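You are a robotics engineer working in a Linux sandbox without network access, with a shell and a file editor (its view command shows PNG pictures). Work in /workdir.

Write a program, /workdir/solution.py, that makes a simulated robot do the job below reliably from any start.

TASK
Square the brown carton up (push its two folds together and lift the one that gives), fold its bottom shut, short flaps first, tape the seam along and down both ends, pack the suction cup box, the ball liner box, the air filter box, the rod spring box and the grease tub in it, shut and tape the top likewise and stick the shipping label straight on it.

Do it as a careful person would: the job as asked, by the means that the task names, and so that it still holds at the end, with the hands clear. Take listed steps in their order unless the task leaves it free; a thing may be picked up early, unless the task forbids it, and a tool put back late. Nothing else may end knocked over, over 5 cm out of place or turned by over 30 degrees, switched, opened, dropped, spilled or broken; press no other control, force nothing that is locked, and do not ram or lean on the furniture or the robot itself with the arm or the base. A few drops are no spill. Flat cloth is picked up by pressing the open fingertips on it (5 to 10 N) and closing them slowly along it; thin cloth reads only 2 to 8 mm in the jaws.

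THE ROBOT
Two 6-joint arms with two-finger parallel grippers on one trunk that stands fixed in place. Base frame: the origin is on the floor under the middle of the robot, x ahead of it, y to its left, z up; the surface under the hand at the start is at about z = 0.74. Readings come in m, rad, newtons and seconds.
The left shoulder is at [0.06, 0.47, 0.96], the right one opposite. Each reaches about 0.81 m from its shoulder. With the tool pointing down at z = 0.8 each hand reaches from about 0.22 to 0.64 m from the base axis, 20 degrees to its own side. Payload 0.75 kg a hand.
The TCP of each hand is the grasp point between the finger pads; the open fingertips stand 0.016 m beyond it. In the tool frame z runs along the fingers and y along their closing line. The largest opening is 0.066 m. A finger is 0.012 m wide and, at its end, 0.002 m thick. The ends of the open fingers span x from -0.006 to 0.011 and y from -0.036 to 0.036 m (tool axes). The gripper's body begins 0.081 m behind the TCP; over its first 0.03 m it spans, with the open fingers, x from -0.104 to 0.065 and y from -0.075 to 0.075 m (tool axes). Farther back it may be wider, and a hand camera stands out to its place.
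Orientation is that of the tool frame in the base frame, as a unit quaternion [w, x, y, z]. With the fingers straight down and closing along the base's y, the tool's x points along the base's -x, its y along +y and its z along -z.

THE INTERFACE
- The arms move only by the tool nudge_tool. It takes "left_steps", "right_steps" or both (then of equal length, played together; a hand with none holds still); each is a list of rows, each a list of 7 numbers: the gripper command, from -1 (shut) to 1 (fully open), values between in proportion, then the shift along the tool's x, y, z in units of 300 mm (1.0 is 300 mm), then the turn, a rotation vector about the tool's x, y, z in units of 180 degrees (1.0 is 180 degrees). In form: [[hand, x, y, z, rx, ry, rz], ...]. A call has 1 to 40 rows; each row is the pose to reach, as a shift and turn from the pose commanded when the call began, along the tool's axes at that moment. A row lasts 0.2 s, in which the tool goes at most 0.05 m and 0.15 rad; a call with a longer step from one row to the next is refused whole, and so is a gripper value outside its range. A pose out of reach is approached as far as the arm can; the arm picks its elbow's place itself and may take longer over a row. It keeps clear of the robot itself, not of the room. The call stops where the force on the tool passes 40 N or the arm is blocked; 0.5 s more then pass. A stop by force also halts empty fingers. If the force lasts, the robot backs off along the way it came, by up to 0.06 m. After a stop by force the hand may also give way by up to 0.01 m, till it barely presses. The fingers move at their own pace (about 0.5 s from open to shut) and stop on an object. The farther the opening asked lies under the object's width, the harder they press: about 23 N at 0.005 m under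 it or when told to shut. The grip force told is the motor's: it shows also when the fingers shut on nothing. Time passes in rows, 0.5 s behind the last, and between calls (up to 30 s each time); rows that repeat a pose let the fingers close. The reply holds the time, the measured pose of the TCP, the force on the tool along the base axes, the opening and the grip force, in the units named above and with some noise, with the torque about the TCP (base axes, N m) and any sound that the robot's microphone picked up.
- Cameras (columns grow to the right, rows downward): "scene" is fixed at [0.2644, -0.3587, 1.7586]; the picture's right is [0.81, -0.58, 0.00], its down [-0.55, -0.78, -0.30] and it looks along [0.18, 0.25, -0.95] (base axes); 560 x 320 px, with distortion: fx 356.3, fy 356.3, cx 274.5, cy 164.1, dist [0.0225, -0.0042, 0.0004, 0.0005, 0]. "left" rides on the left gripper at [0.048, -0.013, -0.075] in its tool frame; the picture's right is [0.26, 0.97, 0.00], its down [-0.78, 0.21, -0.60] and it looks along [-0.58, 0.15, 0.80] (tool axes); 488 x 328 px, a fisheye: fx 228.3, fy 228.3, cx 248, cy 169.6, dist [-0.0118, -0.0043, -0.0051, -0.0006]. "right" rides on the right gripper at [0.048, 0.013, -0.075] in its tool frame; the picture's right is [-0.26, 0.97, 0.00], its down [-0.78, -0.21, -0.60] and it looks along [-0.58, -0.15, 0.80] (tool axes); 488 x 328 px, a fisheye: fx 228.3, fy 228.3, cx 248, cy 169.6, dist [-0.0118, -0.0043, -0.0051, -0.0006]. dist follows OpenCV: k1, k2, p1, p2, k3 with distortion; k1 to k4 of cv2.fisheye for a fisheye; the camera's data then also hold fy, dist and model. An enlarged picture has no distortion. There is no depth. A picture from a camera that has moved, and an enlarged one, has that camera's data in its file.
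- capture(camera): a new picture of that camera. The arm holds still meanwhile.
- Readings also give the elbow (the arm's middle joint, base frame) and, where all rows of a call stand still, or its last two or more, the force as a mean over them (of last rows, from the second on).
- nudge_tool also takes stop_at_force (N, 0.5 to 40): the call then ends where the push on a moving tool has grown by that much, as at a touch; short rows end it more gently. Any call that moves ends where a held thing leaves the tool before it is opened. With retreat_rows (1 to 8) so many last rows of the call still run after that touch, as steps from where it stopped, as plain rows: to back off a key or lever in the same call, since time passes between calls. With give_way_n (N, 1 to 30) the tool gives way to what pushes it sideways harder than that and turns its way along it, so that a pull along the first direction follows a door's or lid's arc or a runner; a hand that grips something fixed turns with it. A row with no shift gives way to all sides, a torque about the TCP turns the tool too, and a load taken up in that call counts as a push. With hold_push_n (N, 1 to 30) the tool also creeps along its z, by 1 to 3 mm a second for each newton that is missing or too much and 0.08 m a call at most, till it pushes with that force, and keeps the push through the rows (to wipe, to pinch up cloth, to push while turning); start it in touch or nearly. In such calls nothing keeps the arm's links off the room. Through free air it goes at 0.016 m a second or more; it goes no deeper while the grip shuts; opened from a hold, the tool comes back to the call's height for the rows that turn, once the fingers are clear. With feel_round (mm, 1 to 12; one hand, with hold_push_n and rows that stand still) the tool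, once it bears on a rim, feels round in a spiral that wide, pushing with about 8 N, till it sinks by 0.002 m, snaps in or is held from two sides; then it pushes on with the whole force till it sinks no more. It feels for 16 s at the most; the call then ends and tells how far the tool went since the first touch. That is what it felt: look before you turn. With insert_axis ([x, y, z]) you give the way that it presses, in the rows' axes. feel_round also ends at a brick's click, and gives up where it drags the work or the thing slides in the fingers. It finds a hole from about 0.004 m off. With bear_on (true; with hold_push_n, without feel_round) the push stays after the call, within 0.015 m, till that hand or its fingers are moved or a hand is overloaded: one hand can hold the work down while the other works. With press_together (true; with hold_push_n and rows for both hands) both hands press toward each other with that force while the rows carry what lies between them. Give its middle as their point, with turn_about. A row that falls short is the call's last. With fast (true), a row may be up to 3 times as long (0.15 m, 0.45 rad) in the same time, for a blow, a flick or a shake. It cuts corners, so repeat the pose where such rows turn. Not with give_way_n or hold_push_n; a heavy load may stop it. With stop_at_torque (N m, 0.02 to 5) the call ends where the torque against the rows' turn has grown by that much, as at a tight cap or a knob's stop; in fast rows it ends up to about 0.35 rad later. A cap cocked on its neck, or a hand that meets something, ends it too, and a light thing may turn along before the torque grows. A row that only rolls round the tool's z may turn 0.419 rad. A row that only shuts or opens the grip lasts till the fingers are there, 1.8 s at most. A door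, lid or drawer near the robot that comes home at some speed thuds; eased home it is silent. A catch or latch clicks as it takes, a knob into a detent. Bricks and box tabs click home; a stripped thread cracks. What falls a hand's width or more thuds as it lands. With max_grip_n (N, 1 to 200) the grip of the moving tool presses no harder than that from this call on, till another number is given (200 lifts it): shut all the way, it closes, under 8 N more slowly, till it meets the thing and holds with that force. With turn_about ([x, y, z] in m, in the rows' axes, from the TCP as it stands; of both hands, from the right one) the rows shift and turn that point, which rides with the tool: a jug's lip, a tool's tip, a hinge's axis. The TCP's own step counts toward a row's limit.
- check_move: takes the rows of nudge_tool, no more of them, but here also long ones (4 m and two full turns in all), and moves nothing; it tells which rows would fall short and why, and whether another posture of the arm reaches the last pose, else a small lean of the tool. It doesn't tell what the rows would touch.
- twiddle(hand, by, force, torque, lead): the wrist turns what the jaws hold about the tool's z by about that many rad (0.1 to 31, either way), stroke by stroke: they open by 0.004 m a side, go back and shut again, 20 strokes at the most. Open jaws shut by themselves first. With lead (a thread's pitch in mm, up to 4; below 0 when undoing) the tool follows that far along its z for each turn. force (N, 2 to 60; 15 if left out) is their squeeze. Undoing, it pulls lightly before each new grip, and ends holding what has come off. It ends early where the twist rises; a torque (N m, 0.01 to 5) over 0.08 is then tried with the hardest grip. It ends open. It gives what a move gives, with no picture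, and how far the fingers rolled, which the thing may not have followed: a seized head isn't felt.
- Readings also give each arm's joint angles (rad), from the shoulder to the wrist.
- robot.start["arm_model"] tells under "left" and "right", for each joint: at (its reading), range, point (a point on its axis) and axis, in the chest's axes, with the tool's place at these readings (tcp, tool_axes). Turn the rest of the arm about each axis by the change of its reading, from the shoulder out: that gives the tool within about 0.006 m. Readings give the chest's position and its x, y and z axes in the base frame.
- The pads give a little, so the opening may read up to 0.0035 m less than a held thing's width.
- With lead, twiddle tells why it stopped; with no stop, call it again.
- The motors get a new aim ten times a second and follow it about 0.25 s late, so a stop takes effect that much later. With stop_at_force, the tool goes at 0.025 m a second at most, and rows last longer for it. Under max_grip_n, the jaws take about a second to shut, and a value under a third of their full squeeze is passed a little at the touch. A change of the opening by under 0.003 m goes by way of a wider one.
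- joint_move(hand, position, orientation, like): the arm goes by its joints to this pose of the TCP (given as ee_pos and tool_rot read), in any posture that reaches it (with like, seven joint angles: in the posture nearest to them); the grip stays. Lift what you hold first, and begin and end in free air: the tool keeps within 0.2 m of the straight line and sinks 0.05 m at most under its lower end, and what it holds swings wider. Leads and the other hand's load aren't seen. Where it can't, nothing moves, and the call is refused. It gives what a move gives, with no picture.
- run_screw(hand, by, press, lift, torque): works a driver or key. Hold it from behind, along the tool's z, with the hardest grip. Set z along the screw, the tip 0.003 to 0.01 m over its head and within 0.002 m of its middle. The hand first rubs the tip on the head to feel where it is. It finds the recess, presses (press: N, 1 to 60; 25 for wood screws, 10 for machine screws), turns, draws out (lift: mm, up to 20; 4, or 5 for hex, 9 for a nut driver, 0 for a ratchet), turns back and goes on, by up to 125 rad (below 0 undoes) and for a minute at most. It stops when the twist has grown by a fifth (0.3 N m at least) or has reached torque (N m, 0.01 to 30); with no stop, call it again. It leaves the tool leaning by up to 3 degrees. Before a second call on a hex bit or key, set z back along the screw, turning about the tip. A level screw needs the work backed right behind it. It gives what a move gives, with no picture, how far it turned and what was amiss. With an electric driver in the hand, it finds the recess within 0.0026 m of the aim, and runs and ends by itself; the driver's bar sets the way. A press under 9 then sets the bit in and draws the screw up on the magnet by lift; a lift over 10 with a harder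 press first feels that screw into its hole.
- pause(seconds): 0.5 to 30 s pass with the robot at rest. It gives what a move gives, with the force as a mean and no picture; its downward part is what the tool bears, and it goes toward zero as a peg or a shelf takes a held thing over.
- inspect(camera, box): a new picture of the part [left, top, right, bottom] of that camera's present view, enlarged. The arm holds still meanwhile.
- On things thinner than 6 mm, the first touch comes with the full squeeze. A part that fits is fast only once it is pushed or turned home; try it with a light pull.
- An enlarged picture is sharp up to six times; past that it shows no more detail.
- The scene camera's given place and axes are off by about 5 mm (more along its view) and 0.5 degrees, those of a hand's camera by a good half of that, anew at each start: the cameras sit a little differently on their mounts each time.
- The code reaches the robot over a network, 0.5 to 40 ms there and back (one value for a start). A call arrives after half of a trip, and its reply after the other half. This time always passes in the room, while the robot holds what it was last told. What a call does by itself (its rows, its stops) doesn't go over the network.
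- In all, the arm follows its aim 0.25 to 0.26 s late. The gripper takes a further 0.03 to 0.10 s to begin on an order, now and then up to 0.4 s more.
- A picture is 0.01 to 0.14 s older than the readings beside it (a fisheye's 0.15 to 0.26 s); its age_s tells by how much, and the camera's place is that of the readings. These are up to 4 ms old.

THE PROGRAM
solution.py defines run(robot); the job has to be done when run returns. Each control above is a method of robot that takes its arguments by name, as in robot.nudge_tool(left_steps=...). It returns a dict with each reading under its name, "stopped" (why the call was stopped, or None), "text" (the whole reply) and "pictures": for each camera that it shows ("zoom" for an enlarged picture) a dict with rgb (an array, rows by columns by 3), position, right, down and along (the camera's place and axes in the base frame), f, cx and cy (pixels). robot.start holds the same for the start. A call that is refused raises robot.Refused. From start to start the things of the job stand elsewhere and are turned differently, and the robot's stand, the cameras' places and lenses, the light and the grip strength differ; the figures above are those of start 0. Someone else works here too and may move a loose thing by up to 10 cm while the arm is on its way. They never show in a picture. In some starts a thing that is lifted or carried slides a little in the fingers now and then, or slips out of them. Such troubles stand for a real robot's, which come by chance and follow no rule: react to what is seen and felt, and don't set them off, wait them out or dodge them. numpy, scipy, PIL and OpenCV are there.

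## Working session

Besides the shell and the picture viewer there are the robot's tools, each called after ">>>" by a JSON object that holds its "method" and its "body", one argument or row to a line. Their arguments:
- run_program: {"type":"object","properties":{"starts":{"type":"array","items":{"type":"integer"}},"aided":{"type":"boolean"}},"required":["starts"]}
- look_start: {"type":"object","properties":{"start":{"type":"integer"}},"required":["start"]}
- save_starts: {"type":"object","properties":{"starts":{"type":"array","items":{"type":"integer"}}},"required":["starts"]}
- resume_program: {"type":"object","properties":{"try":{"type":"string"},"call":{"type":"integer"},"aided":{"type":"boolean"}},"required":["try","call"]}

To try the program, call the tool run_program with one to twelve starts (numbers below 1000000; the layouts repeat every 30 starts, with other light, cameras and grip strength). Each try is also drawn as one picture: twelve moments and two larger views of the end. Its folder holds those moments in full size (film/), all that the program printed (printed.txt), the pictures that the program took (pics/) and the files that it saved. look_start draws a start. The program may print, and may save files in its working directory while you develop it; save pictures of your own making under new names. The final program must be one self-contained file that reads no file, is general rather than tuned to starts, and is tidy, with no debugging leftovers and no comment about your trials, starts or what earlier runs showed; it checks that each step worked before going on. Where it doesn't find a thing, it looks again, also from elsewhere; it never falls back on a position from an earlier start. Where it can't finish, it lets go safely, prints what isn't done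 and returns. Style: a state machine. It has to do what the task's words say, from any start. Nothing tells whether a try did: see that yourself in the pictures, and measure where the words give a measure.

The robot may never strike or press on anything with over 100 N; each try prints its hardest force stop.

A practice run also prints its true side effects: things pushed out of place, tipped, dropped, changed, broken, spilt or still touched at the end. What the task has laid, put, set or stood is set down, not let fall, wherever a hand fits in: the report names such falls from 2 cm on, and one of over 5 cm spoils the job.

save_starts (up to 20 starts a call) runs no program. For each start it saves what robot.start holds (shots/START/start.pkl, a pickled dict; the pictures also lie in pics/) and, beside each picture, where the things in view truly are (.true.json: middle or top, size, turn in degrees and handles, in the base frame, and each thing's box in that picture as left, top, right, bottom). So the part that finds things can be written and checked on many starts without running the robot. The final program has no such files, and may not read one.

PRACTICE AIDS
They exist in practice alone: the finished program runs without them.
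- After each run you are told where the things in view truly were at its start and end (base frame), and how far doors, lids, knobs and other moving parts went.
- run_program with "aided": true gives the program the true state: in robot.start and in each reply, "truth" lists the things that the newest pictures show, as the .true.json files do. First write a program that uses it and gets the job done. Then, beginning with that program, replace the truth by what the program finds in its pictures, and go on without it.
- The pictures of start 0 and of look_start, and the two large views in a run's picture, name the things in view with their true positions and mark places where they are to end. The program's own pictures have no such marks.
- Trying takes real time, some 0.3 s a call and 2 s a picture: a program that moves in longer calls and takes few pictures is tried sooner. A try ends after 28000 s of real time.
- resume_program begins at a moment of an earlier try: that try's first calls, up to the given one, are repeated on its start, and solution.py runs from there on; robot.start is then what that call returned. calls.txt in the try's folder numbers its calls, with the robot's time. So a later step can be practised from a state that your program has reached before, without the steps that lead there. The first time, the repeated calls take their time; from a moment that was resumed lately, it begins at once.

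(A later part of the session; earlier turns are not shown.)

```bash
cd /workdir; cat f/e_moves.py
```

```text
# ---------------------------------------------------------------- the hands' work, as lists of strokes

Stroke = namedtuple('Stroke', 'speed ways hold may_stop check', defaults=[False, None])
POINT = V(0, 0, TIP[2])
OUTSIDE = HALF_LENGTH + CARD / 2
TUBE_SLIDE, TUBE_REST = 0.122, 84       # how far squaring slides the carton, and the angle that it springs back to
SHORT_REST, SPREAD_REST = 68, -63       # where flaps come to rest after being bent right in or right out
SHUT_REST, GATHERED_REST = 53, -16      # where long flaps do after being shut, or being pushed back from outside
BOTTOM_UP, ON_SIDE, UPRIGHT = 0.854, 0.823, 0.81    # how high the carton is held by its ends when it rests in these ways


def stroke(speed, hold=0, **ways):
    return Stroke(speed, {hand: [way] if isinstance(way, tuple) else way for hand, way in ways.items()}, hold)


def together(speed, pairs, hold=0):
    return stroke(speed, hold, left=[pair[0] for pair in pairs], right=[pair[1] for pair in pairs])


def home(part):
    """The same stroke, where meeting a firm stop is as good as getting to its end."""
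    return part._replace(may_stop=True)


def on_flap(part, hand):
    """The same stroke, after which a hand has to have a flap between its fingers."""
    return part._replace(check=(lambda arms: arms[hand].width > 0.001, 'the fingers have missed the flap'))


def on_ends(part):
    """The same stroke, after which the carton has to be between the hands."""
    return part._replace(check=(lambda arms: norm(arms.left.tip - arms.right.tip) > 0.227, 'the carton is not between the hands'))


def on_top(part, hand, carton):
    """The same stroke, after which a hand has to rest on the shut flaps."""
    return part._replace(check=(lambda arms: -0.012 < arms[hand].tip[2] - carton.crease < 0.016, 'the flaps do not lie shut'))


def inside(part):
    """The same stroke, after which neither hand may be held up by a flap's edge."""
    return part._replace(check=(lambda arms: max(arms.left.lag[2], arms.right.lag[2]) < 0.014, 'a finger came down on a flap'))


def keys_of(strokes, hand):
    return [key for part in strokes for key in part.ways.get(hand, [])]


def mix(start, end, share):
    """A carton or tube part of the way from one place to another."""
    return end._replace(x=start.x + share * (end.x - start.x), y=start.y + share * (end.y - start.y),
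                        yaw=start.yaw + share * wrap(end.yaw - start.yaw))


def dragging(flat, goal, shoulders):
    """Both hands press on the flat carton and slide it."""
    def both(share, up, press=0, pull=0):
        tube, keys = mix(flat, goal, share), []
        for along, shoulder in zip((0.03, 0.3), shoulders):
            aside = 0.085 * (norm((shoulder - flat.fold - flat.along * along) * FLAT) > 0.68) * np.sign(cross(flat.along, shoulder - flat.fold)[2])
            start, end, now = (place.fold + rotz(place.yaw) @ V(along, aside, 0) for place in (flat, goal, tube))
            toward = (shoulder - start) * FLAT
            R = leaning(toward, np.interp(norm(toward), (0.5, 0.72), (5, 45)), toward)
            keys.append((*tip_at(now + UP * (0.009 + up), R, 0), pull * (end - start) / max(norm(end - start), 0.015) - press * UP))
        return keys

    return [together(0.1, [both(0, 0.08), both(0, 0.015)]), together(0.03, [both(0, -0.001), both(0, -0.001, 7)], 1),
            together(0.06, [both(share, -0.001, 7, 4) for share in np.linspace(0.25, 1, 4)], 2),
            together(0.02, [both(1, 0), both(1, 0.008)]), together(0.1, [both(1, 0.08)])]


def fold_key(flat, hand, along, up, lean=None, push=0, press=0, tip=TIP):
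    """An open hand beside a fold of the flat carton, pushing toward the other fold and pressing down."""
    toward = flat.along * (1 if hand == 'right' else -1)
    if lean is None:
        lean = 8 if hand == 'right' else 27
    return (*tip_at(flat.fold + flat.along * along + UP * up, leaning(toward, lean, toward), OPEN, tip), -push * toward - press * UP)


def beside_folds(flat, up):
    return [fold_key(flat, 'left', -0.016, up), fold_key(flat, 'right', 0.409, up)]


def squeezing(flat, floors, push, lift):
    """The left hand stops its fold on the table while the right one pushes the other in and lifts it."""
    return [fold_key(flat, 'left', -0.003, floors[0] - 0.002, push=push, press=5),
            fold_key(flat, 'right', 0.396 - 0.15 * lift, floors[1] + lift, push=push)]


def raising_walls(flat, floors=(0, 0)):
    """The right hand takes the rising fold up and well past square, so that it springs back square."""
    def slide(angle):
        return TUBE_SLIDE * (cosd(45) - cosd(np.clip(angle, 45, 105))) / (cosd(45) - cosd(105))

    def behind(angle, push):
        if angle <= 45:
            return squeezing(flat, floors, push, 0)[0]
        up = np.interp(angle, (50, 70, 90), (0.009, 0.018, 0.025))
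        return fold_key(flat, 'left', slide(angle) + (up - 0.007) * cosd(angle) / sind(angle), up,
                        np.interp(angle, (50, 70, 105), (27, 33, 58)), push)

    def corner(angle, overlap, press, push=0):
        return fold_key(flat, 'right', slide(angle) - overlap + 0.232 + 0.16 * cosd(angle), 0.004 + 0.16 * sind(angle) - press,
                        np.interp(angle, (30, 60, 100), (8, 0, -32)), push, tip=V(-0.005, 0, 0))

    def both(angle):
        push = np.interp(angle, (30, 60, 105), (13, 7, 3))
        return behind(angle, push), corner(angle, 0.003, np.interp(angle, (80, 105), (0, 0.006)), push)

    p, R, *_ = behind(105, 0)
    return [together(0.04, [both(angle) for angle in (32, 45, 52, 60, 70, 80, 90, 100, 105)], 1),
            stroke(0.06, left=[(p - flat.along * back + UP * up, R) for back, up in ((0.03, 0.015), (0.07, 0.04), (0.14, 0.08))],
                   right=[corner(angle, 0.008, 0.007) for angle in (112, 118, 122)]),
            home(stroke(0.03, 2, right=[corner(angle, 0.004, 0.007) for angle in (128, 135)])),
            stroke(0.04, right=[corner(angle, 0, -0.002) for angle in range(124, 79, -11)]),
            stroke(0.08, right=corner(80, -0.02, -0.052))]


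def opened(flat):
    return Tube(*(flat.fold + flat.along * TUBE_SLIDE)[:2].tolist(), flat.yaw, TUBE_REST)


def tipping(start, end, top, tilts):
    """Both hands squeeze the carton by its ends and carry it, by way of a height, while the left one tips it away from the robot.

    start and end each give the middle of the line between the hands and that line's yaw.
    """
    def both(share, z, tilt, gap=-0.004):
        yaw = start[1] + share * wrap(end[1] - start[1])
        t, centre, keys = heading(yaw), (start[0] + share * (end[0] - start[0])) * FLAT + UP * z, []
        right = heading(min(yaw, 78 + yaw / 4)), 0.15 * tilt - 12, np.interp(z, (UPRIGHT, ON_SIDE), (33, 27)), 0
        for sign, axis, turn, cone, opening in ((-1, t, tilt, 30, OPEN), (1, *right)):
            side = rot(axis, turn) @ UP
            R = frame(sign * axis * cosd(cone) - side * sind(cone), -side)
            keys.append((*tip_at(centre - sign * t * (OUTSIDE + gap), R, opening, POINT), sign * t * 8 * (gap < 0)))
        return keys

    low, high, (first, last) = start[0][2], end[0][2], tilts
    carry = [both(share, np.interp(share, (0.15, 0.45, 0.8, 1), (min(top, low + 0.04), top, top, high + 0.015)),
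                  np.interp(share, (0.15, 1), tilts)) for share in np.linspace(0.15, 1, 7)]
    return [together(0.1, [both(0, low + 0.08, first, 0.035), both(0, low, first, 0.025)]),
            on_ends(together(0.03, [both(0, low, first, 0), both(0, low, first)], 1)),
            together(0.08, carry), on_ends(together(0.03, [both(1, high, last)], 1)),
            together(0.04, [both(1, high, last, 0), both(1, high, last, 0.025)]), together(0.1, [both(1, high + 0.08, last * 2 / 3, 0.04)])]


def held_at(carton, height):
    return carton.centre + UP * height, carton.yaw


def standing(tube, goal):
    """The tube is tipped up, so that its bottom flaps point upward."""
    return tipping((tube.middle, tube.yaw + 180), held_at(goal, TABLE + FLAT_HALF[1]), 0.91, (-45, 45))


def folding_short(carton):
    """Both short flaps are pushed in at once, as far as they go."""
    def both(angle, gap=0.0, up=0.0):
        keys = []
        for side, leans, aside in (('near', (35, 30, 28), 0.12), ('far', (22, 15, 12), 0.22)):
            out = carton.hinge(side)[1]
            z = -(UP + out * math.tan(math.radians(np.interp(angle, (0, 90, 135), leans))) - carton.across * aside)
            reach = np.interp(angle, (0, 90, 140), (0.06, 0.055, 0.06))
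            point = carton.on_flap(side, angle, reach, 0.004 + gap) + carton.across * 0.015 + UP * up
            keys.append(tip_at(point, frame(z, -carton.across), 0))
        return keys

    start = min(carton.near, carton.far)
    return [together(0.1, [both(start, 0.02, 0.05), both(start, 0.02)]),
            together(0.05, [both(angle) for angle in np.linspace(start, 115, 9)]), home(together(0.05, [both(130), both(145)], 2)),
            together(0.05, [both(angle) for angle in (110, 85, 60)]), together(0.1, [both(45, 0.02, 0.05)])]


def pulling(carton, goal):
    """The right hand pinches the right long flap and slides the carton by it."""
    def pinch(share, reach, opening):
        place = mix(carton, goal, share)
        return tip_at(place.on_flap('right', carton.right, reach), leaning(place.across, carton.right, place.along), opening)

    return [stroke(0.08, right=[pinch(0, 0.12, 0.05), pinch(0, 0.046, 0.05)]), on_flap(stroke(0.1, 4, right=pinch(0, 0.046, 0)), 'right'),
            stroke(0.07, 2, right=[pinch(share, 0.048, 0) for share in np.linspace(0, 1, 7)]),
            stroke(0.1, 2, right=pinch(1, 0.048, 0.04)), stroke(0.1, right=pinch(1, 0.125, 0.04))]


def flap_pinch(carton, side, angle, opening, back=0.0, press=0.0):
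    """The left hand at the near end of a long flap."""
    hinge, out, _ = carton.hinge(side)
    turn = rot(cross(out, UP), angle)
    return tip_at(hinge - UP * press + turn @ (carton.along * (0.089 + back) + UP * (0.05 + 0.3 * back * cosd(angle))),
                  turn @ leaning(carton.along, 66, carton.along), opening)


def flap_press(carton, across, up, opening):
    """The right hand's fingertips on the long flaps."""
    return tip_at(carton.at(-0.03, across, CARD / 2 + up), leaning(carton.along, 0, carton.along), opening)


def folding_left(carton):
    """The right hand holds the short flaps down and the left one pinches the left flap; it folds it; the right hand takes it over."""
    def pinch(angle, opening=0.0, back=0.0, press=0.0):
        return flap_pinch(carton, 'left', angle, opening, back, press)

    t, start = carton.along, carton.left
    R = rot(t, -20) @ leaning(-t, 28, -carton.across)
    wedge = tip_at(carton.at(0.055, 0.008, -0.012), R, OPEN, TIP + LEFT * math.copysign(0.034, R[:, 1] @ t))
    out = [(wedge[0] + unit(UP * 0.88 - t * 0.47) * away, R) for away in (0.035, 0.12)]
    return ([stroke(0.08, left=[raised(pinch(start, 0.052, 0.076), 0.02), pinch(start, 0.052, 0.056)],
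                    right=[raised(wedge, 0.14), raised(wedge, 0.05)]),
             stroke(0.04, 1, left=pinch(start, 0.052), right=wedge), on_flap(stroke(0.1, 4, left=pinch(start)), 'left')],
            [stroke(0.04, 1, left=[pinch(angle, press=0.004) for angle in np.linspace(start, 52, 7)])],
            [stroke(0.04, left=pinch(55, press=0.004), right=out[0]), stroke(0.12, right=out[1]),
             stroke(0.1, 1, left=[pinch(angle, press=0.004) for angle in (60, 66, 72)], right=flap_press(carton, 0.028, 0.09, 0)),
             stroke(0.12, right=flap_press(carton, 0.028, 0.03, 0)), stroke(0.03, 1, right=flap_press(carton, 0.028, 0.009, 0)),
             stroke(0.1, 2, left=pinch(72, 0.012)), home(stroke(0.05, left=pinch(72, 0.012, 0.047))),
             on_top(stroke(0.03, 1, right=flap_press(carton, 0.028, -0.012, 0)), 'right', carton),
             home(stroke(0.12, left=[raised(pinch(60, 0.012, 0.05), 0.01), pinch(40, 0.04, 0.07)]))])


def folding_right(carton, held):
    """The left hand pinches the right flap; it folds it; the right hand leaves the left flap, where it was held, to take both."""
    def pinch(angle, opening=0.0, back=0.0, press=0.0):
        return flap_pinch(carton, 'right', angle, opening, back, press)

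    start, landing = carton.right, ((0.02, 0.048), (0.016, 0.03), (0.004, 0.018), (0, 0.008))
    return ([stroke(0.1, left=pinch(start, 0.052, 0.066)), stroke(0.05, 1, left=pinch(start, 0.052)),
             on_flap(stroke(0.1, 4, left=pinch(start)), 'left')],
            [stroke(0.04, 1, left=[pinch(angle, press=0.004) for angle in np.linspace(start, 72, 9)])],
            [stroke(0.05, right=[raised(held, 0.024), flap_press(carton, 0.042, 0.05, 0)]),
             stroke(0.1, 2, right=flap_press(carton, 0.042, 0.05, OPEN)),
             stroke(0.04, 1, right=[flap_press(carton, across, up, OPEN) for across, up in landing]),
             stroke(0.1, 2, left=pinch(72, 0.012)), home(stroke(0.05, left=pinch(72, 0.012, 0.05))),
             on_top(stroke(0.03, 1, right=flap_press(carton, 0, -0.018, OPEN)), 'right', carton),
             home(stroke(0.12, left=raised(pinch(60, 0.012, 0.09), 0.05)))])


def pressing(carton, across, depth, opening):
    """The right hand comes down on flaps that stand half shut."""
    return [stroke(0.1, 1, right=[flap_press(carton, across, up, opening) for up in (0.1, 0.06)]),
            on_top(stroke(0.035, 1, right=flap_press(carton, across, -depth, opening)), 'right', carton)]


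def straddling(carton, lean):
    """The left hand presses both long flaps down at the near end."""
    key = tip_at(carton.at(0.07, 0, CARD / 2), leaning(carton.along, lean, carton.along), OPEN)
    return [stroke(0.1, 1, left=[(key[0] + carton.along * 0.04 + UP * 0.07, *key[1:]), raised(key, 0.018)]),
            on_top(stroke(0.03, 1, left=raised(key, -0.022)), 'left', carton)]


def carrying(keys, carton, goal):
    """Both hands, at these keys on the carton, slide it to a goal."""
    def moved(share):
        place = mix(carton, goal, share)
        turn = rotz(place.yaw - carton.yaw)
        return [(place.centre + turn @ (p - carton.centre), turn @ R) for p, R in keys]

    return [together(0.025, [moved(0.5), moved(1)], 2)]


def steadying(carton, lean):
    """The left hand presses on the left flap, out of the gun's way."""
    toward = carton.across * cosd(40) + carton.along * sind(40)
    key = tip_at(carton.at(0, 0.05, CARD / 2), leaning(toward, lean, toward), 0)
    return [stroke(0.1, left=[raised(key, 0.08), raised(key, 0.02)]), stroke(0.03, 1, left=raised(key, -0.025))]


class Seat(namedtuple('Seat', 'droop along across')):
    """How the gun sits in the right hand: it swings about the pads till its handle bears on the hand."""

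    def tool(self, p, R):
        """The tool's pose for a pose of the gun."""
        return p + R @ V(self.along, 0.035, self.across), R @ frame(V(sind(self.droop), 0, -cosd(self.droop)), AHEAD)

    def gun(self, p, R):
        offset, turn = self.tool(np.zeros(3), np.eye(3))
        return p - R @ turn.T @ offset, R @ turn.T


PICKED, DROOPED = Seat(10, -0.1875, -0.0035), Seat(48, -0.195, -0.004)


def fit_seat(picture, tool):
    """The gun's seat in a hand that has this pose, or None."""
    def score(x):
        p, R = Seat(*x).gun(*tool)
        return picture.support(*roll_lines(p, R, picture.eye), 1.5).mean() + gun_match(picture, p, R, GUN_LOOKS[2:])

    starts = itertools.product(range(12, 67, 2), (-0.203, -0.195, -0.187, -0.179), (-0.009, -0.003, 0.003))
    best = climb(score, max(starts, key=score), V(0.5, 0.001, 0.001))
    return Seat(*best.tolist()) if score(best) > 0.6 else None


def gun_arc(gun, angle, turn, draw=0.0):
    """The hand on the handle, when the gun is tipped up on its head by an angle; one that lies far off is drawn back meanwhile."""
    p, R = PICKED.tool(*gun)
    head = (gun[0] + gun[1] @ V(0.0105, 0.034, 0)) * FLAT + UP * (TABLE + 0.003)
    return head + rot(gun[1][:, 1], angle) @ (p - head) - gun[1][:, 0] * draw * min(1, angle / 40), rotz(turn) @ R


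def gun_upright(point, travel, lean):
    """The pose of the gun with its roller on a point and its handle leaning the way that it travels."""
    u, v = -travel * sind(lean) - UP * cosd(lean), -travel * cosd(lean) + UP * sind(lean)
    return point, np.column_stack([u, v, cross(u, v)])


def taping(carton, seat, tilt, press=2.5):
    """The roller's way in three parts: up the far end, with the gun at this tilt, and onto the top; along the rest of the top;
    against the near end, with this force, down it and off."""
    def roller(speed, *places):
        return stroke(speed, 1, right=[(*seat.tool(*gun_upright(carton.at(along, 0, CARD / 2 + up), t, lean)), 0, push * way)
                                       for along, up, lean, push, way in places])

    t, wall, top = carton.along, OUTSIDE + ROLLER_RADIUS, ROLLER_RADIUS - 0.008
    steep, low = (82, -0.054) if carton.crease == Carton.ON_FLAPS else (72, -0.042)
    return ([roller(0.1, (-0.153, 0.05, 14, 0, t), (-0.153, 0.015, 14, 0, t), (-0.15, low, tilt, 0, t)),
             roller(0.03, (0.002 - wall, low, tilt, 0, t), (0.01 - wall, low, tilt, 8, t)),
             roller(0.012, (0.01 - wall, -0.03, tilt + 1, 8, t), (0.01 - wall, -0.002, tilt + 6, 8, t)),
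             roller(0.02, (0.006 - wall, 0.012, tilt + 8, 1, t), (0.006 - OUTSIDE, 0.018, 14, 0, t), (0.01 - OUTSIDE, top, 14, 6, -UP)),
             roller(0.02, (-0.04, top, 16, 6, -UP))],
            [roller(0.025, (0.04, top, 28, 6, -UP), (0.095, top, 38, 6, -UP), (OUTSIDE + 0.001, top, 43, 5, -UP)),
             roller(0.04, (OUTSIDE + 0.012, top, 50, 0, t), (OUTSIDE + 0.04, 0.004, 66, 0, t), (OUTSIDE + 0.038, -0.005, steep, 0, t))],
            [roller(0.03, (wall - 0.018, -0.005, steep, press, -t)), roller(0.012, (wall - 0.018, low - 0.002, steep, press, -t)),
             roller(0.05, (wall + 0.008, low, steep, 0, t), (OUTSIDE + 0.035, 0, 70, 0, t), (OUTSIDE + 0.04, 0.06, 55, 0, t)),
             roller(0.1, (0, 0.12, 25, 0, t))])


def eyeing(hand, point, toward, height):
    """A hand's camera looks down at a point from one side."""
    return [stroke(0.1, 2, **{hand: tip_at(point + (unit(toward) * 0.9 + UP) * height, leaning(toward, 22, toward), OPEN)})]


def spreading(carton, stretch):
    """Both long flaps are bent right out, to let the hand into the carton; the left hand leans more by stretch."""
    def both(angle, reach=0.055, gap=0.0):
        t, m, lean = carton.along, carton.across, np.interp(-angle, (0, 90), (25, 20))
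        return [tip_at(carton.on_flap(side, angle, reach, -0.005 - gap) + t * 0.06, R, 0)
                for side, R in (('left', leaning(m + 1.2 * t, lean + stretch, t)), ('right', leaning(-m, lean, -m)))]

    start = min(carton.left, carton.right, 0)
    return [inside(together(0.08, [both(start, 0.125, 0.018), both(start, 0.1, 0.03), both(start, gap=0.033)])),
            together(0.045, [both(angle) for angle in np.linspace(start, -110, 8)]), home(together(0.045, [both(-122), both(-135)], 2)),
            together(0.05, [both(angle) for angle in (-110, -85, -60, -40)]),
            together(0.1, [[raised(key, 0.08) for key in both(-40)]])]


def gathering(carton):
    """Both long flaps are pushed back past upright."""
    def both(angle, reach=None):
        t, m = carton.along, carton.across
        reach = reach or np.interp(angle, (-80, -50, 0), (0.08, 0.065, 0.055))
        return [tip_at(carton.on_flap('left', angle, reach, 0.004) + t * 0.085,
                       leaning(0.35 * m + t, np.interp(angle, (-50, 30), (66, 55)), t), 0),
                tip_at(carton.on_flap('right', angle, reach, 0.004) + t * 0.065,
                       leaning(-m, np.interp(angle, (-60, 0), (28, 22)), -m), OPEN)]

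    return [together(0.08, [[raised(key, 0.1) for key in both(-85, 0.105)], both(-85, 0.105)]),
            together(0.045, [both(angle) for angle in range(-80, 26, 15)], 2), together(0.05, [both(0), both(-30)]),
            together(0.1, [[raised(key, 0.08) for key in both(-45, 0.07)]])]


Grasp = namedtuple('Grasp', 'turn lean roll')


def good_key(box, grasp):
    """The hand round the upper part of a good, closing across its width."""
    R = box.axes @ rotz(grasp.turn) @ rot(AHEAD, grasp.roll) @ rot(LEFT, grasp.lean) @ np.diag([-1., 1., -1.])
    return box.centre + UP * (box.half[2] - 0.002 - 0.008 * (1 - cosd(grasp.lean))), R


def nudging(hand, box, R, way):
    """Shut fingers, held with these axes, come down behind a good and push it along the table."""
    def key(ahead, up):
        return tip_at(box.centre * FLAT + unit(way) * (ahead - side) + UP * (TABLE + up), R, 0)

    side = 1 / (abs(unit(way) @ box.axes) / box.half).max() + 0.003
    return [stroke(0.08, 1, **{hand: [key(-0.014, up) for up in (0.08, 0.045, 0.01)]}), stroke(0.04, 1, **{hand: key(norm(way), 0.01)}),
            stroke(0.08, **{hand: [key(norm(way) - 0.014, up) for up in (0.012, 0.08)]})]


def label_key(point, ahead, swing, opening):
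    """The left hand with its fingers one over the other, pointing a little below level and swung about their closing line."""
    return tip_at(point, frame(ahead * cosd(26) - UP * sind(26), cross(ahead, UP)) @ rot(LEFT, swing), opening)


def peeling(label, swing):
    """The left hand pinches the label's free end and draws it off the feeder."""
    def key(along, up, opening):
        return label_key(label.centre + label.axes[:, 0] * (along - LABEL_HALF[0]) + UP * up, label.axes[:, 0], swing, opening)

    return [stroke(0.12, left=[key(-0.06, 0.09, 0.03), key(-0.04, 0.005, 0.03)]), stroke(0.04, 1, left=key(0.012, 0, 0.03)),
            stroke(0.1, 4, left=key(0.012, 0, 0)), stroke(0.035, left=[key(-0.04, 0.01, 0), key(-0.11, 0.04, 0)]),
            stroke(0.08, left=key(-0.11, 0.15, 0))]


def dabbing(point, along, lean):
    """The right hand presses on a point of the label and leaves it again."""
    key = tip_at(point, leaning(-along, lean, along), 0.04)
    return [stroke(0.08, right=[raised(key, 0.05), raised(key, 0.012)]), stroke(0.03, 2, right=raised(key, -0.011)),
            stroke(0.06, right=raised(key, 0.05))]


def labelling(carton, swing, lean=12):
    """The left hand lays the label on the left flap; it lets go while the right one holds the label down."""
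    def hold(along, up, opening=0):
        return label_key(carton.at(along - 0.009, LABEL_HALF[1], up), -carton.along, swing, opening)

    far, middle = (dabbing(carton.at(along, LABEL_HALF[1]), carton.along, lean) for along in (-0.042, -0.008))
    return ([stroke(0.08, left=[hold(0.024, 0.12), hold(0.024, 0.075)]),
             stroke(0.03, 1, left=[hold(0.026, 0.058), hold(0.037, 0.035), hold(0.043, 0.013)])],
            [*far, *middle[:2], stroke(0.1, 2, left=hold(0.043, 0.015, 0.008)), stroke(0.03, left=hold(0.08, 0.026, 0.008)),
             stroke(0.1, left=hold(0.14, 0.14, 0.008)), middle[2]])
```

```bash
cd /workdir; cat f/c_things.py; cat tmp/o6.py; cat tmp/off.py; cat tmp/sub.py
```

```text
# ---------------------------------------------------------------- the things of the job

HALF_LENGTH, HALF_WIDTH, CARD, FLAP = 0.1165, 0.0812, 0.004, 0.08
SIDES = ('near', 'far', 'left', 'right')
FLAT_HALF = V(0.1955, 0.132, 0.005)
LABEL_HALF, LABEL_Z = V(0.057, 0.038, 0.0), 0.815
FEEDER = block((-0.04, 0.088), (-0.062, 0.062), (TABLE - LABEL_Z, 0))     # in the label's frame
BOARD_SLOPE = 40
WORK_AREA = block((0.27, 0.74), (-0.56, 0.26), (TABLE, TABLE + 0.06))

# size and slot are in mm; a slot is x, y and turn in the carton, and the tool's two leans there
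Good = namedtuple('Good', 'name tint size slot')
GOODS = [Good('suction cup box', 'teal', (55, 55, 40), (-72, 3, 0, 22, 0)),
         Good('ball liner box', 'green', (60, 40, 30), (60, -27, 180, 18, 10)),
         Good('air filter box', 'blue', (62, 42, 40), (-3, 29, 0, -6, 10)),
         Good('rod spring box', 'red', (62, 40, 28), (71, 26, 180, 20, -10)),
         Good('grease tub', 'yellow', (51, 51, 38), (-8, -28, 0, -20, -10))]
TUB = GOODS[-1]


def drum(centre, radius, low, high, taper=1.0):
    """Points round both ends of an upright cylinder or cone."""
    ring = radius * np.array([heading(angle) for angle in range(0, 360, 12)])
    return np.vstack([V(*centre, low) + taper * ring, V(*centre, high) + ring])


def good_box(good, x, y, yaw, floor=TABLE):
    return Box(V(x, y, floor + good.size[2] / 2000), rotz(yaw), V(*good.size) / 2000)


def good_shape(good, box):
    if good == TUB:
        return drum(box.centre[:2], box.half[0], box.centre[2] - box.half[2], box.centre[2] + box.half[2], 0.86)
    return corners(box)


# The tape gun's frame: from the middle of the roller, x from the handle to the head, z along the roller.
ROLL, ROLL_RADIUS, ROLLER_RADIUS, GUN_Z = V(-0.1075, 0.061, 0), 0.055, 0.0123, 0.7725
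HANDLE = block((-0.2955, -0.1665), (0.0232, 0.0448), (-0.02, 0.0145))
GUN_BOXES = [HANDLE, block((-0.034, 0.013), (-0.013, 0.028), (-0.03, 0.025)), block((-0.19, -0.02), (0.0, 0.07), (-0.0325, -0.025)),
             *(Box(ROLL, rotz(angle), V(0.053, 0.022, 0.028)) for angle in range(0, 180, 45))]
GUN_LOOKS = [('red', drum(ROLL[:2], 0.0365, 0.0255, 0.026)), ('dark', drum((0, 0), ROLLER_RADIUS, 0.012, 0.024)),
             ('red', corners(Box(HANDLE.centre, HANDLE.axes, HANDLE.half - V(0.001, 0.001, 0.004)))),
             ('tape', drum(ROLL[:2], ROLL_RADIUS, -0.024, 0.0245))]


class Carton(namedtuple('Carton', 'x y yaw skew near far left right crease')):
    """The standing carton. yaw points to its near end; the upper flaps' angles count inward from upright.

    crease is the height of the long flaps' creases: it stands on its lower flaps or on its taped bottom.
    """
    ON_FLAPS, ON_BOTTOM = 0.922, 0.846

    @property
    def centre(self):
        return V(self.x, self.y, 0)

    @property
    def along(self):
        return heading(self.yaw)

    @property
    def across(self):
        return heading(self.yaw - 90)

    def at(self, along=0.0, across=0.0, up=0.0):
        """A point toward the near end, toward the left side and above the long creases."""
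        return self.centre + self.along * along + self.across * across + UP * (self.crease + up)

    def hinge(self, side):
        """The middle of a side's upper crease, the side's outward direction and its half length."""
        ends = heading(self.yaw - 90 + self.skew)
        sign = 1 if side in ('near', 'left') else -1
        if side in ('near', 'far'):
            return self.at(sign * HALF_LENGTH, up=-CARD), sign * cross(UP, ends), HALF_WIDTH
        return self.at() + sign * HALF_WIDTH * ends, sign * self.across, HALF_LENGTH

    def on_flap(self, side, angle, reach, gap=0.0):
        """A point off a flap's middle plane, on its outer side, when the flap stands at this angle."""
        hinge, out, _ = self.hinge(side)
        return hinge + (UP * cosd(angle) - out * sind(angle)) * reach + (out * cosd(angle) + UP * sind(angle)) * gap

    def flap(self, side):
        angle, (hinge, out, half) = getattr(self, side), self.hinge(side)
        return Box(self.on_flap(side, angle, FLAP / 2), frame(self.on_flap(side, angle, 1) - hinge, cross(UP, out)),
                   V(half - 0.003, CARD / 2, FLAP / 2))

    def wall(self, side):
        hinge, out, half = self.hinge(side)
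        height = hinge[2] - TABLE
        return Box(hinge - UP * height / 2, frame(UP, cross(UP, out)), V(half + 0.001, CARD / 2, height / 2))

    def boxes(self):
        return [self.flap(side) for side in SIDES] + [self.wall(side) for side in SIDES]

    def bulk(self):
        """The same with the inside filled."""
        height = self.crease - TABLE
        return self.boxes() + [Box(self.at(up=-height / 2), rotz(self.yaw), V(HALF_LENGTH, HALF_WIDTH, height / 2))]


class Tube(namedtuple('Tube', 'x y yaw angle')):
    """The carton lying on a long side. (x, y) is its left fold, yaw points to the right one, angle is how far it is open."""

    @property
    def fold(self):
        return V(self.x, self.y, TABLE)

    @property
    def along(self):
        return heading(self.yaw)

    @property
    def middle(self):
        return self.fold + self.along * (CARD / 2 + HALF_LENGTH + HALF_WIDTH * cosd(self.angle)) + UP * (
            CARD / 2 + HALF_WIDTH * sind(self.angle))

    def boxes(self):
        rise, depth = self.along * cosd(self.angle) + UP * sind(self.angle), cross(UP, self.along)
        return [Box(self.middle + sign * away, frame(run, depth), V(reach, CARD / 2, half))
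                for away, run, reach, half in ((rise * HALF_WIDTH, self.along, 0.132, HALF_LENGTH),
                                               (self.along * HALF_LENGTH, rise, 0.128, HALF_WIDTH)) for sign in (1, -1)]
import sys,re; sys.path.insert(0,'/workdir/tmp')
from off import *
cv2.setNumThreads(1)
part=int(sys.argv[1]); runs=sorted(glob.glob('/workdir/runs/07[89]_start*'))[part::2]
for d in runs:
    T=open(d+'/out.txt').read().split('\n'); out=[]
    for i,l in enumerate(T):
        m=re.match(r'  (\d+) SEE carton \((\S+) (\S+)\) yaw (\S+) skew (\S+) flaps \[(.*?)\]',l)
        if not m: continue
        prev=[x for x in T[:i] if x.startswith('==')][-1].split(); st=prev[2]
        if st not in('fold_short','spread','gather') or int(m.group(1))-int(prev[1])<5: continue
        if any(' SEE carton' in x for x in T[i+1:i+3] if not x.startswith('==')) and not T[i+1].startswith('=='): continue
        k=int(m.group(1)); fl=[float(a) for a in m.group(6).split()]
        try: J,L=restore(d.split('/')[-1],k); P=zoom(J,L,k)
        except Exception as e: continue
        c=Carton(float(m.group(2))/1e3,float(m.group(3))/1e3,float(m.group(4)),float(m.group(5)),*fl,J.carton.crease if J.carton else .922)
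        rng={'fold_short':dict(near=(0,76),far=(0,76)),'spread':dict(left=(-76,0),right=(-76,0)),'gather':dict(left=(-70,0),right=(-70,0))}[st]
        for side,(lo,hi) in rng.items():
            A=np.arange(lo,hi+1,2.0); S=[]
            for a in A:
                o=c._replace(**{side:a}); pts,runs_=box_lines([o.flap(side)],P.eye,o.boxes()); s=P.support(pts,runs_,0.9) if len(pts) else np.zeros(0)
                S.append(((s-0.05).sum(),s.sum()/(len(s)+10),s.sum()/(len(s)+25)))
            b=A[np.argmax(S,0)]
            if np.ptp(b)>6: out.append(f'{st[:6]}.{side} {b}')
    print(d[-11:],out,flush=True)
    import off; off._logs.clear()
"""offline: J,L=restore('067_start9', call) gives a Dev job with the readings of that call"""
import sys,os,glob,pickle,zlib
os.environ['OMP_NUM_THREADS']=os.environ['OPENBLAS_NUM_THREADS']='1'
src=''.join(open(f).read() for f in sorted(glob.glob('/workdir/f/[a-z]_*.py')))
exec(compile(src,'all','exec'),globals())
from util import load
_logs={}
class Stub:
    start=None; truth={}; n=0; now={}
def restore(run,call):
    d=glob.glob(f'/workdir/runs/{run}')[0]
    if d not in _logs: _logs[d]=load(d)
    L=_logs[d]; n=max(k for k in (int(os.path.basename(f)[3:-4]) for f in glob.glob(d+'/ck_*.bin')) if k<=call)
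    ck=pickle.loads(zlib.decompress(open(f'{d}/ck_{n}.bin','rb').read()))
    J=Dev(Stub(),ck); J.state=ck['state']; base=ck['n']-(n if os.path.exists(d+'/ck_0.bin') else 0)
    first=min(int(os.path.basename(f)[3:-4]) for f in glob.glob(d+'/ck_*.bin')); L=[None]*first+L
    for k in range(call,max(first-1,call-30),-1):
        if 'left_ee_pos' in L[k][2]:
            for h in HANDS: J.arms[h].read(L[k][2]); J.arms[h].aim=J.arms[h].angles+J.arms[h].offsets
            break
    return J,L
def zoom(J,L,call,masked=True): return J.shown(L[call][2]['pictures']['zoom'],masked)
def truth(L,call): return {t['name']:t for t in L[call][2].get('truth') or []}
def draw(P,*pointsets,scale=1.5):
    im=cv2.resize(P.data['rgb'][...,::-1].copy(),None,fx=scale,fy=scale)
    for pts,c in zip(pointsets,[(255,0,255),(255,255,0),(0,255,0),(0,255,255)]*3):
        uv=pts if pts.shape[1]==2 else P.project(pts)
        for u in uv*scale: cv2.circle(im,tuple(int(round(a)) for a in u),1,c,-1)
    return im
def sub(f,a,b):
    f='/workdir/f/'+[x for x in __import__('os').listdir('/workdir/f') if x.startswith(f)][0]
    s=open(f).read(); assert s.count(a)==1,(f,s.count(a),a); open(f,'w').write(s.replace(a,b))
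```

```bash
cd /workdir; grep -nE "==|SEE carton|rouble|seam|: " runs/080_start37/out.txt | sed -n 1,200p | grep -A60 -m1 "== .* tape" | cut -c1-230 | head -70; echo; grep -E "==|SEE carton|rouble|: " runs/080_start86/out.txt | tail -32 | cut -c1-230; cat runs/080_start81/out.txt | head -20 | cut -c1-200
```

```text
286:== 292 tape t=426 cpu=38
287:  293 SEE carton (393 -154) yaw 145 skew -3 flaps [90. 90. 90. 90.] ERR (1 1) 1.2 true lb90 fb89 lw88 bb90 bw92 lt-0 ft4 q 0.38 cpu 0.8
315:== 322 check_tape t=527 cpu=41
316:  323 SEE carton (394 -152) yaw 145 skew -2 flaps [90. 90. 90. 90.] ERR (-2 2) 0.1 true bb90 lb90 fb89 rb90 bw92 lw88 bt1 q 0.55 cpu 0.6
325:check_tape: tape is missing along the seam of the bottom
332:== 339 fold_left t=550 cpu=42
333:  340 SEE carton (400 -157) yaw 145 skew -7 flaps [90. 90. 53. 53.] ERR (4 -3) -0.2 true fb89 rb90 rw88 bb90 q 0.38 cpu 0.6
337:== 343 hold_flaps t=557 cpu=43
338:  344 SEE carton (401 -153) yaw 145 skew -4 flaps [90. 90. 90. 90.] ERR (3 -3) 0.2 true rb90 bb90 fb89 rw88 bw92 lb90 lw88 rt0 q 0.49 cpu 0.6
344:== 348 take_gun t=566 cpu=43
355:== 360 seat_gun t=582 cpu=44
358:  SEAT Seat(droop=49.375, along=-0.20500000000000002, across=-0.009) {'name': 'red tape gun', 'centre': [0.414, -0.405, 0.997], 'size': [0.307, 0.125, 0.058], 'yaw': -17.0, 'tilt': 91, 'foot_top_z': [0.884, 1.109], 'handles': 
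359:== 363 tape t=589 cpu=44
360:  364 SEE carton (370 -164) yaw 131 skew -7 flaps [90. 90. 90. 90.] ERR (-26 -10) -13.8 true lb90 fb89 lw88 bb90 bw92 lt-0 ft1 q 0.36 cpu 0.6
362:tape: the seam is out of reach
376:== 377 fold_left t=618 cpu=46
377:  378 SEE carton (395 -143) yaw 144 skew -8 flaps [90. 90. 53. 53.] ERR (5 -3) 0.4 true fb89 rb90 ft-0 bb90 q 0.36 cpu 0.5
381:== 381 hold_flaps t=625 cpu=46
382:  382 SEE carton (392 -136) yaw 145 skew -1 flaps [90. 90. 90. 90.] ERR (-1 1) 0.7 true rb90 bb90 fb89 bw92 lb90 lw88 rt0 bt5 q 0.52 cpu 0.5
388:== 386 take_gun t=633 cpu=47
399:== 398 seat_gun t=649 cpu=47
402:  SEAT Seat(droop=54.0, along=-0.20275, across=-0.0032500000000000003) {'name': 'red tape gun', 'centre': [0.412, -0.396, 0.992], 'size': [0.307, 0.125, 0.058], 'yaw': -13.0, 'tilt': 92, 'foot_top_z': [0.877, 1.107], 'handles'
403:== 401 tape t=656 cpu=48
404:  402 SEE carton (375 -163) yaw 131 skew 7 flaps [90. 90. 90. 90.] ERR (-15 -22) -12.5 true lb90 fb90 lw88 bb90 bw92 lt-0 ft0 q 0.42 cpu 0.6
406:tape: the seam is out of reach
420:== 415 fold_left t=686 cpu=49
421:  416 SEE carton (381 -129) yaw 142 skew 4 flaps [90. 90. 53. 53.] ERR (-1 -1) 0.0 true fb90 rb90 rw88 ft-0 q 0.38 cpu 0.6
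425:== 419 hold_flaps t=693 cpu=50
426:  420 SEE carton (382 -125) yaw 142 skew -2 flaps [90. 90. 90. 90.] ERR (-2 0) 0.2 true rb90 bb90 fb90 lb90 bw92 lw88 rt0 bt5 q 0.54 cpu 0.6
432:== 424 take_gun t=701 cpu=51
443:== 436 seat_gun t=717 cpu=51
446:  SEAT Seat(droop=51.25, along=-0.20450000000000002, across=-0.0095) {'name': 'red tape gun', 'centre': [0.409, -0.402, 0.991], 'size': [0.307, 0.125, 0.058], 'yaw': -17.0, 'tilt': 91, 'foot_top_z': [0.877, 1.104], 'handles': 
447:== 439 tape t=724 cpu=52
448:  440 SEE carton (380 -131) yaw 142 skew -1 flaps [90. 90. 90. 90.] ERR (-1 -2) 0.2 true lb90 lw88 fb90 bb90 bw92 lt-0 ft1 q 0.46 cpu 0.7
476:== 469 check_tape t=825 cpu=54
477:  470 SEE carton (382 -131) yaw 143 skew -2 flaps [90. 90. 90. 90.] ERR (-1 1) 0.5 true bb90 lb90 fb89 bw92 lw88 bt1 lt-0 q 0.46 cpu 0.6
486:== 480 bring_round t=838 cpu=56
488:  482 SEE carton (382 -132) yaw 143 skew -3 flaps [90. 90. 90. 90.] ERR (-1 0) 0.3 true rb90 rw88 fb89 bb90 rt0 bw92 lb90 ft0 q 0.48 cpu 0.8
498:== 492 lay_on_side t=858 cpu=57
500:  495 SEE carton (410 -119) yaw 104 skew -4 flaps [90. 90. 90. 90.] ERR (-4 -1) 2.0 true rw88 rb90 rt0 bb90 fb89 bw92 lb90 bt1 q 0.52 cpu 0.8
510:== 507 set_upright t=886 cpu=58
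521:== 518 spread t=906 cpu=59
523:  521 SEE carton (409 -152) yaw 127 skew 2 flaps [0. 0. 0. 0.] ERR (-5 3) 0.6 true rt0 rw88 rb90 bt1 ft-0 bw92 bb90 q 0.47 cpu 0.7
532:  531 SEE carton (407 -154) yaw 126 skew 1 flaps [  0.   0. -58. -70.] ERR (-5 2) 0.5 true ft-57 bt-69 lt-0 bw92 lw88 rt0 fb89 lb90 q 0.52 cpu 1.0
533:== 531 pack t=928 cpu=61
555:  554 SEE carton (406 -154) yaw 125 skew -0 flaps [  0.   0. -63. -63.] ERR (-6 2) 0.4 true bt-69 lt-0 bw92 lw88 rt0 bb90 ft-57 lb90 q 0.45 cpu 0.6
572:== 570 pack t=993 cpu=66
592:  590 SEE carton (406 -155) yaw 125 skew -0 flaps [  0.   0. -63. -63.] ERR (-6 1) 0.4 true rt0 ft-57 bt-69 rw88 lt-0 bw92 rb90 bb90 q 0.47 cpu 0.6
609:== 607 pack t=1050 cpu=69
618:  621 SEE carton (407 -153) yaw 126 skew 2 flaps [  0.   0. -63. -63.] ERR (-5 3) 0.8 true rt0 rw88 bt-69 rb90 q 0.51 cpu 0.7
634:== 636 pack t=1090 cpu=71
654:  656 SEE carton (406 -155) yaw 125 skew -0 flaps [  0.   0. -63. -63.] ERR (-6 1) 0.2 true bt-69 lt-0 rt0 ft-57 bw92 lw88 rw88 bb90 q 0.48 cpu 0.6
672:== 674 pack t=1149 cpu=73
692:  693 SEE carton (406 -155) yaw 125 skew -1 flaps [  0.   0. -63. -63.] ERR (-6 1) 0.1 true lt-0 bt-69 ft-57 lw88 bw92 rt0 lb90 bb90 q 0.48 cpu 0.5
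709:== 709 gather t=1199 cpu=76
710:  710 SEE carton (406 -154) yaw 126 skew -1 flaps [  0.   0. -63. -63.] ERR (-6 2) 0.7 true ft-57 rt0 lt-0 bt-69 bw92 rw88 lw88 fb89 q 0.49 cpu 0.5
717:  719 SEE carton (415 -160) yaw 131 skew 3 flaps [  0.   0. -16.  -2.] ERR (-6 2) -0.5 true ft-15 bt-3 lt0 bw92 lw88 rt0 fb89 lb90 q 0.46 cpu 1.0
718:== 719 fold_short t=1216 cpu=78
719:  720 SEE carton (415 -159) yaw 133 skew 1 flaps [  0.   0. -16. -16.] ERR (-6 3) 1.2 true ft-15 bt-3 lt0 bw92 lw88 rt0 fb89 lb90 q 0.40 cpu 0.5
729:  733 SEE carton (415 -156) yaw 133 skew 2 flaps [  4.  68. -16. -16.] ERR (-4 3) 0.7 true rt69 ft-16 bt-4 rw88 lt67 bw92 rb90 fb89 q 0.46 cpu 1.1
730:fold_short: a short flap did not stay folded

== 619 hold_flaps t=1005 cpu=76
  620 SEE carton (438 -140) yaw 147 skew 2 flaps [90. 90. 90. 90.] ERR (-2 -1) -0.1 true ft87 rt90 bt90 lt90 rw88 bw92 fb90 bb90 q 0.47 cpu 0.5
== 625 take_gun t=1015 cpu=77
  STOP stopped in row 9 (right hand): the held thing left the tool; the commanded pose is now the measured one
take_gun: stopped in row 9 (right hand): the held thing left the tool; the commanded pose is now the measured one
== 641 take_gun t=1037 cpu=77
== 655 seat_gun t=1056 cpu=78
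  SEAT Seat(droop=51.25, along=-0.19925, across=-0.00925) {'name': 'red tape gun', 'centre': [0.368, -0.354, 1.061], 'size': [0.307, 0.125, 0.058], 'yaw': -49.0, 'tilt': 89, 'foot_top_z': [0.948, 1.174], 'handles': [[0.307, -0.284
== 660 tape t=1068 cpu=79
  661 SEE carton (437 -143) yaw 146 skew 2 flaps [90. 90. 90. 90.] ERR (-3 -1) 0.3 true lt90 ft81 bt80 lw88 lb90 bw92 rt90 q 0.45 cpu 0.5
== 690 check_tape t=1156 cpu=80
  693 SEE carton (357 -132) yaw 145 skew 3 flaps [90. 90. 90. 90.] ERR (-22 -35) 0.4 true rw88 rt88 bt22 bw92 q 0.26 cpu 2.1
check_tape: tape is missing along the seam and down the near end and down the far end of the top
== 710 fold_left t=1182 cpu=83
  711 SEE carton (375 -99) yaw 145 skew 2 flaps [90. 90. 53. 53.] ERR (-4 -2) -0.0 true bt22 bw92 rt88 rw88 q 0.35 cpu 0.5
== 714 hold_flaps t=1189 cpu=84
  715 SEE carton (376 -99) yaw 145 skew 1 flaps [90. 90. 90. 90.] ERR (-3 -2) -0.1 true rt90 ft90 bt15 lt90 rw88 bw92 bb90 fb90 q 0.32 cpu 0.5
hold_flaps: the flaps do not lie shut
== 724 fold_left t=1206 cpu=84
  725 SEE carton (369 -105) yaw 142 skew 2 flaps [90. 90. 53. 53.] ERR (-3 -2) 0.3 true bt21 rt88 bw92 rw88 q 0.36 cpu 0.4
== 728 hold_flaps t=1213 cpu=85
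  729 SEE carton (370 -105) yaw 143 skew 1 flaps [90. 90. 90. 90.] ERR (-3 -2) 0.5 true rt90 ft90 bt15 lt90 rw88 bw92 bb90 fb90 q 0.34 cpu 0.5
== 733 take_gun t=1221 cpu=86
== 745 seat_gun t=1238 cpu=86
  SEAT Seat(droop=49.625, along=-0.2015, across=-0.009) {'name': 'red tape gun', 'centre': [0.369, -0.356, 1.065], 'size': [0.307, 0.125, 0.058], 'yaw': -48.0, 'tilt': 91, 'foot_top_z': [0.951, 1.178], 'handles': [[0.307, -0.286, 
== 749 tape t=1248 cpu=87
  750 SEE carton (370 -125) yaw 136 skew 3 flaps [90. 90. 90. 90.] ERR (-4 -2) 0.4 true lt90 lw88 ft90 bt12 lb90 bw92 fb90 q 0.39 cpu 0.5
tape: the seam is out of reach
== 763 fold_left t=1281 cpu=88
  764 SEE carton (366 -104) yaw 141 skew 0 flaps [90. 90. 53. 53.] ERR (-3 -2) 0.1 true bt21 rt88 bw92 rw88 q 0.34 cpu 0.5
== 767 hold_flaps t=1288 cpu=88
  768 SEE carton (366 -104) yaw 141 skew 1 flaps [90. 90. 90. 90.] ERR (-3 -1) 0.5 true rt90 ft90 bt16 rw88 lt90 bw92 fb90 bb90 q 0.33 cpu 0.5
== 0 survey t=0 cpu=0
  1 s L (331 360 1035) lag(1 -0 1) F(3 -2 2) w66 >> C(429 -126 823)95 CUP(518 84 760)-144/0 FILT(540 240 760)88/0 GREA(441 169 759)0/0 LINE(290 198 755)122/0 SHIP(631 120 815)-113/0 SPRI(353 100 754)9
  2 s R (60 -159 1035) lag(0 1 1) F(0 4 2) w66 >> CLOT(645 420 752)-90/0
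  4 SEE goods teal(522 98)E(4 14) green(292 212)E(2 14) blue(544 257)E(4 17) red(355 114)E(2 14) yellow(445 183)E(4 14)
  5 SEE label (635 135 815) yaw -23 ERR (4 15 0) 0 tilt 0 q 0.00 cpu 0.2
  7 s L (373 32 1010) lag(-1 0 0) F(-3 5 -2) w66 >> LABE(655 110 777)-113/0 TEAL(386 410 791)-90/0 ft0 lt0
  8 m L (373 32 1011) lag(-1 -0 1) F(-4 5 -2) w66 
  10 s R (415 -215 1009) lag(-0 -0 -1) F(-5 -3 -3) w66 >> bt0
  11 m R (415 -214 1009) lag(0 0 -1) F(-4 -2 -2) w66 
survey: the tape gun is not to be seen
  13 s L (330 358 1035) lag(0 -2 1) F(4 -1 1) w66 >> TEAL(385 412 750)-91/0
  14 s R (331 -459 1065) lag(0 1 1) F(4 0 2) w66 >> GUN(444 -480 769)-8/0
== 14 survey t=13 cpu=2
  16 s R (60 -159 1032) lag(1 1 -1) F(1 -4 -2) w66 
  18 SEE goods teal(521 97)E(3 13) green(292 211)E(2 13) blue(544 255)E(4 15) red(355 113)E(2 13) yellow(445 183)E(4 14)
  19 SEE label (635 133 815) yaw -23 ERR (4 13 0) 0 tilt 0 q 0.00 cpu 0.1
  21 s L (373 33 1011) lag(-1 1 1) F(-4 6 -1) w66 >> TEAL(386 410 791)-90/0
  22 m L (374 32 1011) lag(-0 -0 1) F(-4 6 -1) w66 
  24 s R (415 -215 1009) lag(-0 -0 -1) F(-5 -3 -2) w66 
  25 m R (415 -215 1009) lag(0 0 -1) F(-4 -2 -1) w66 
```

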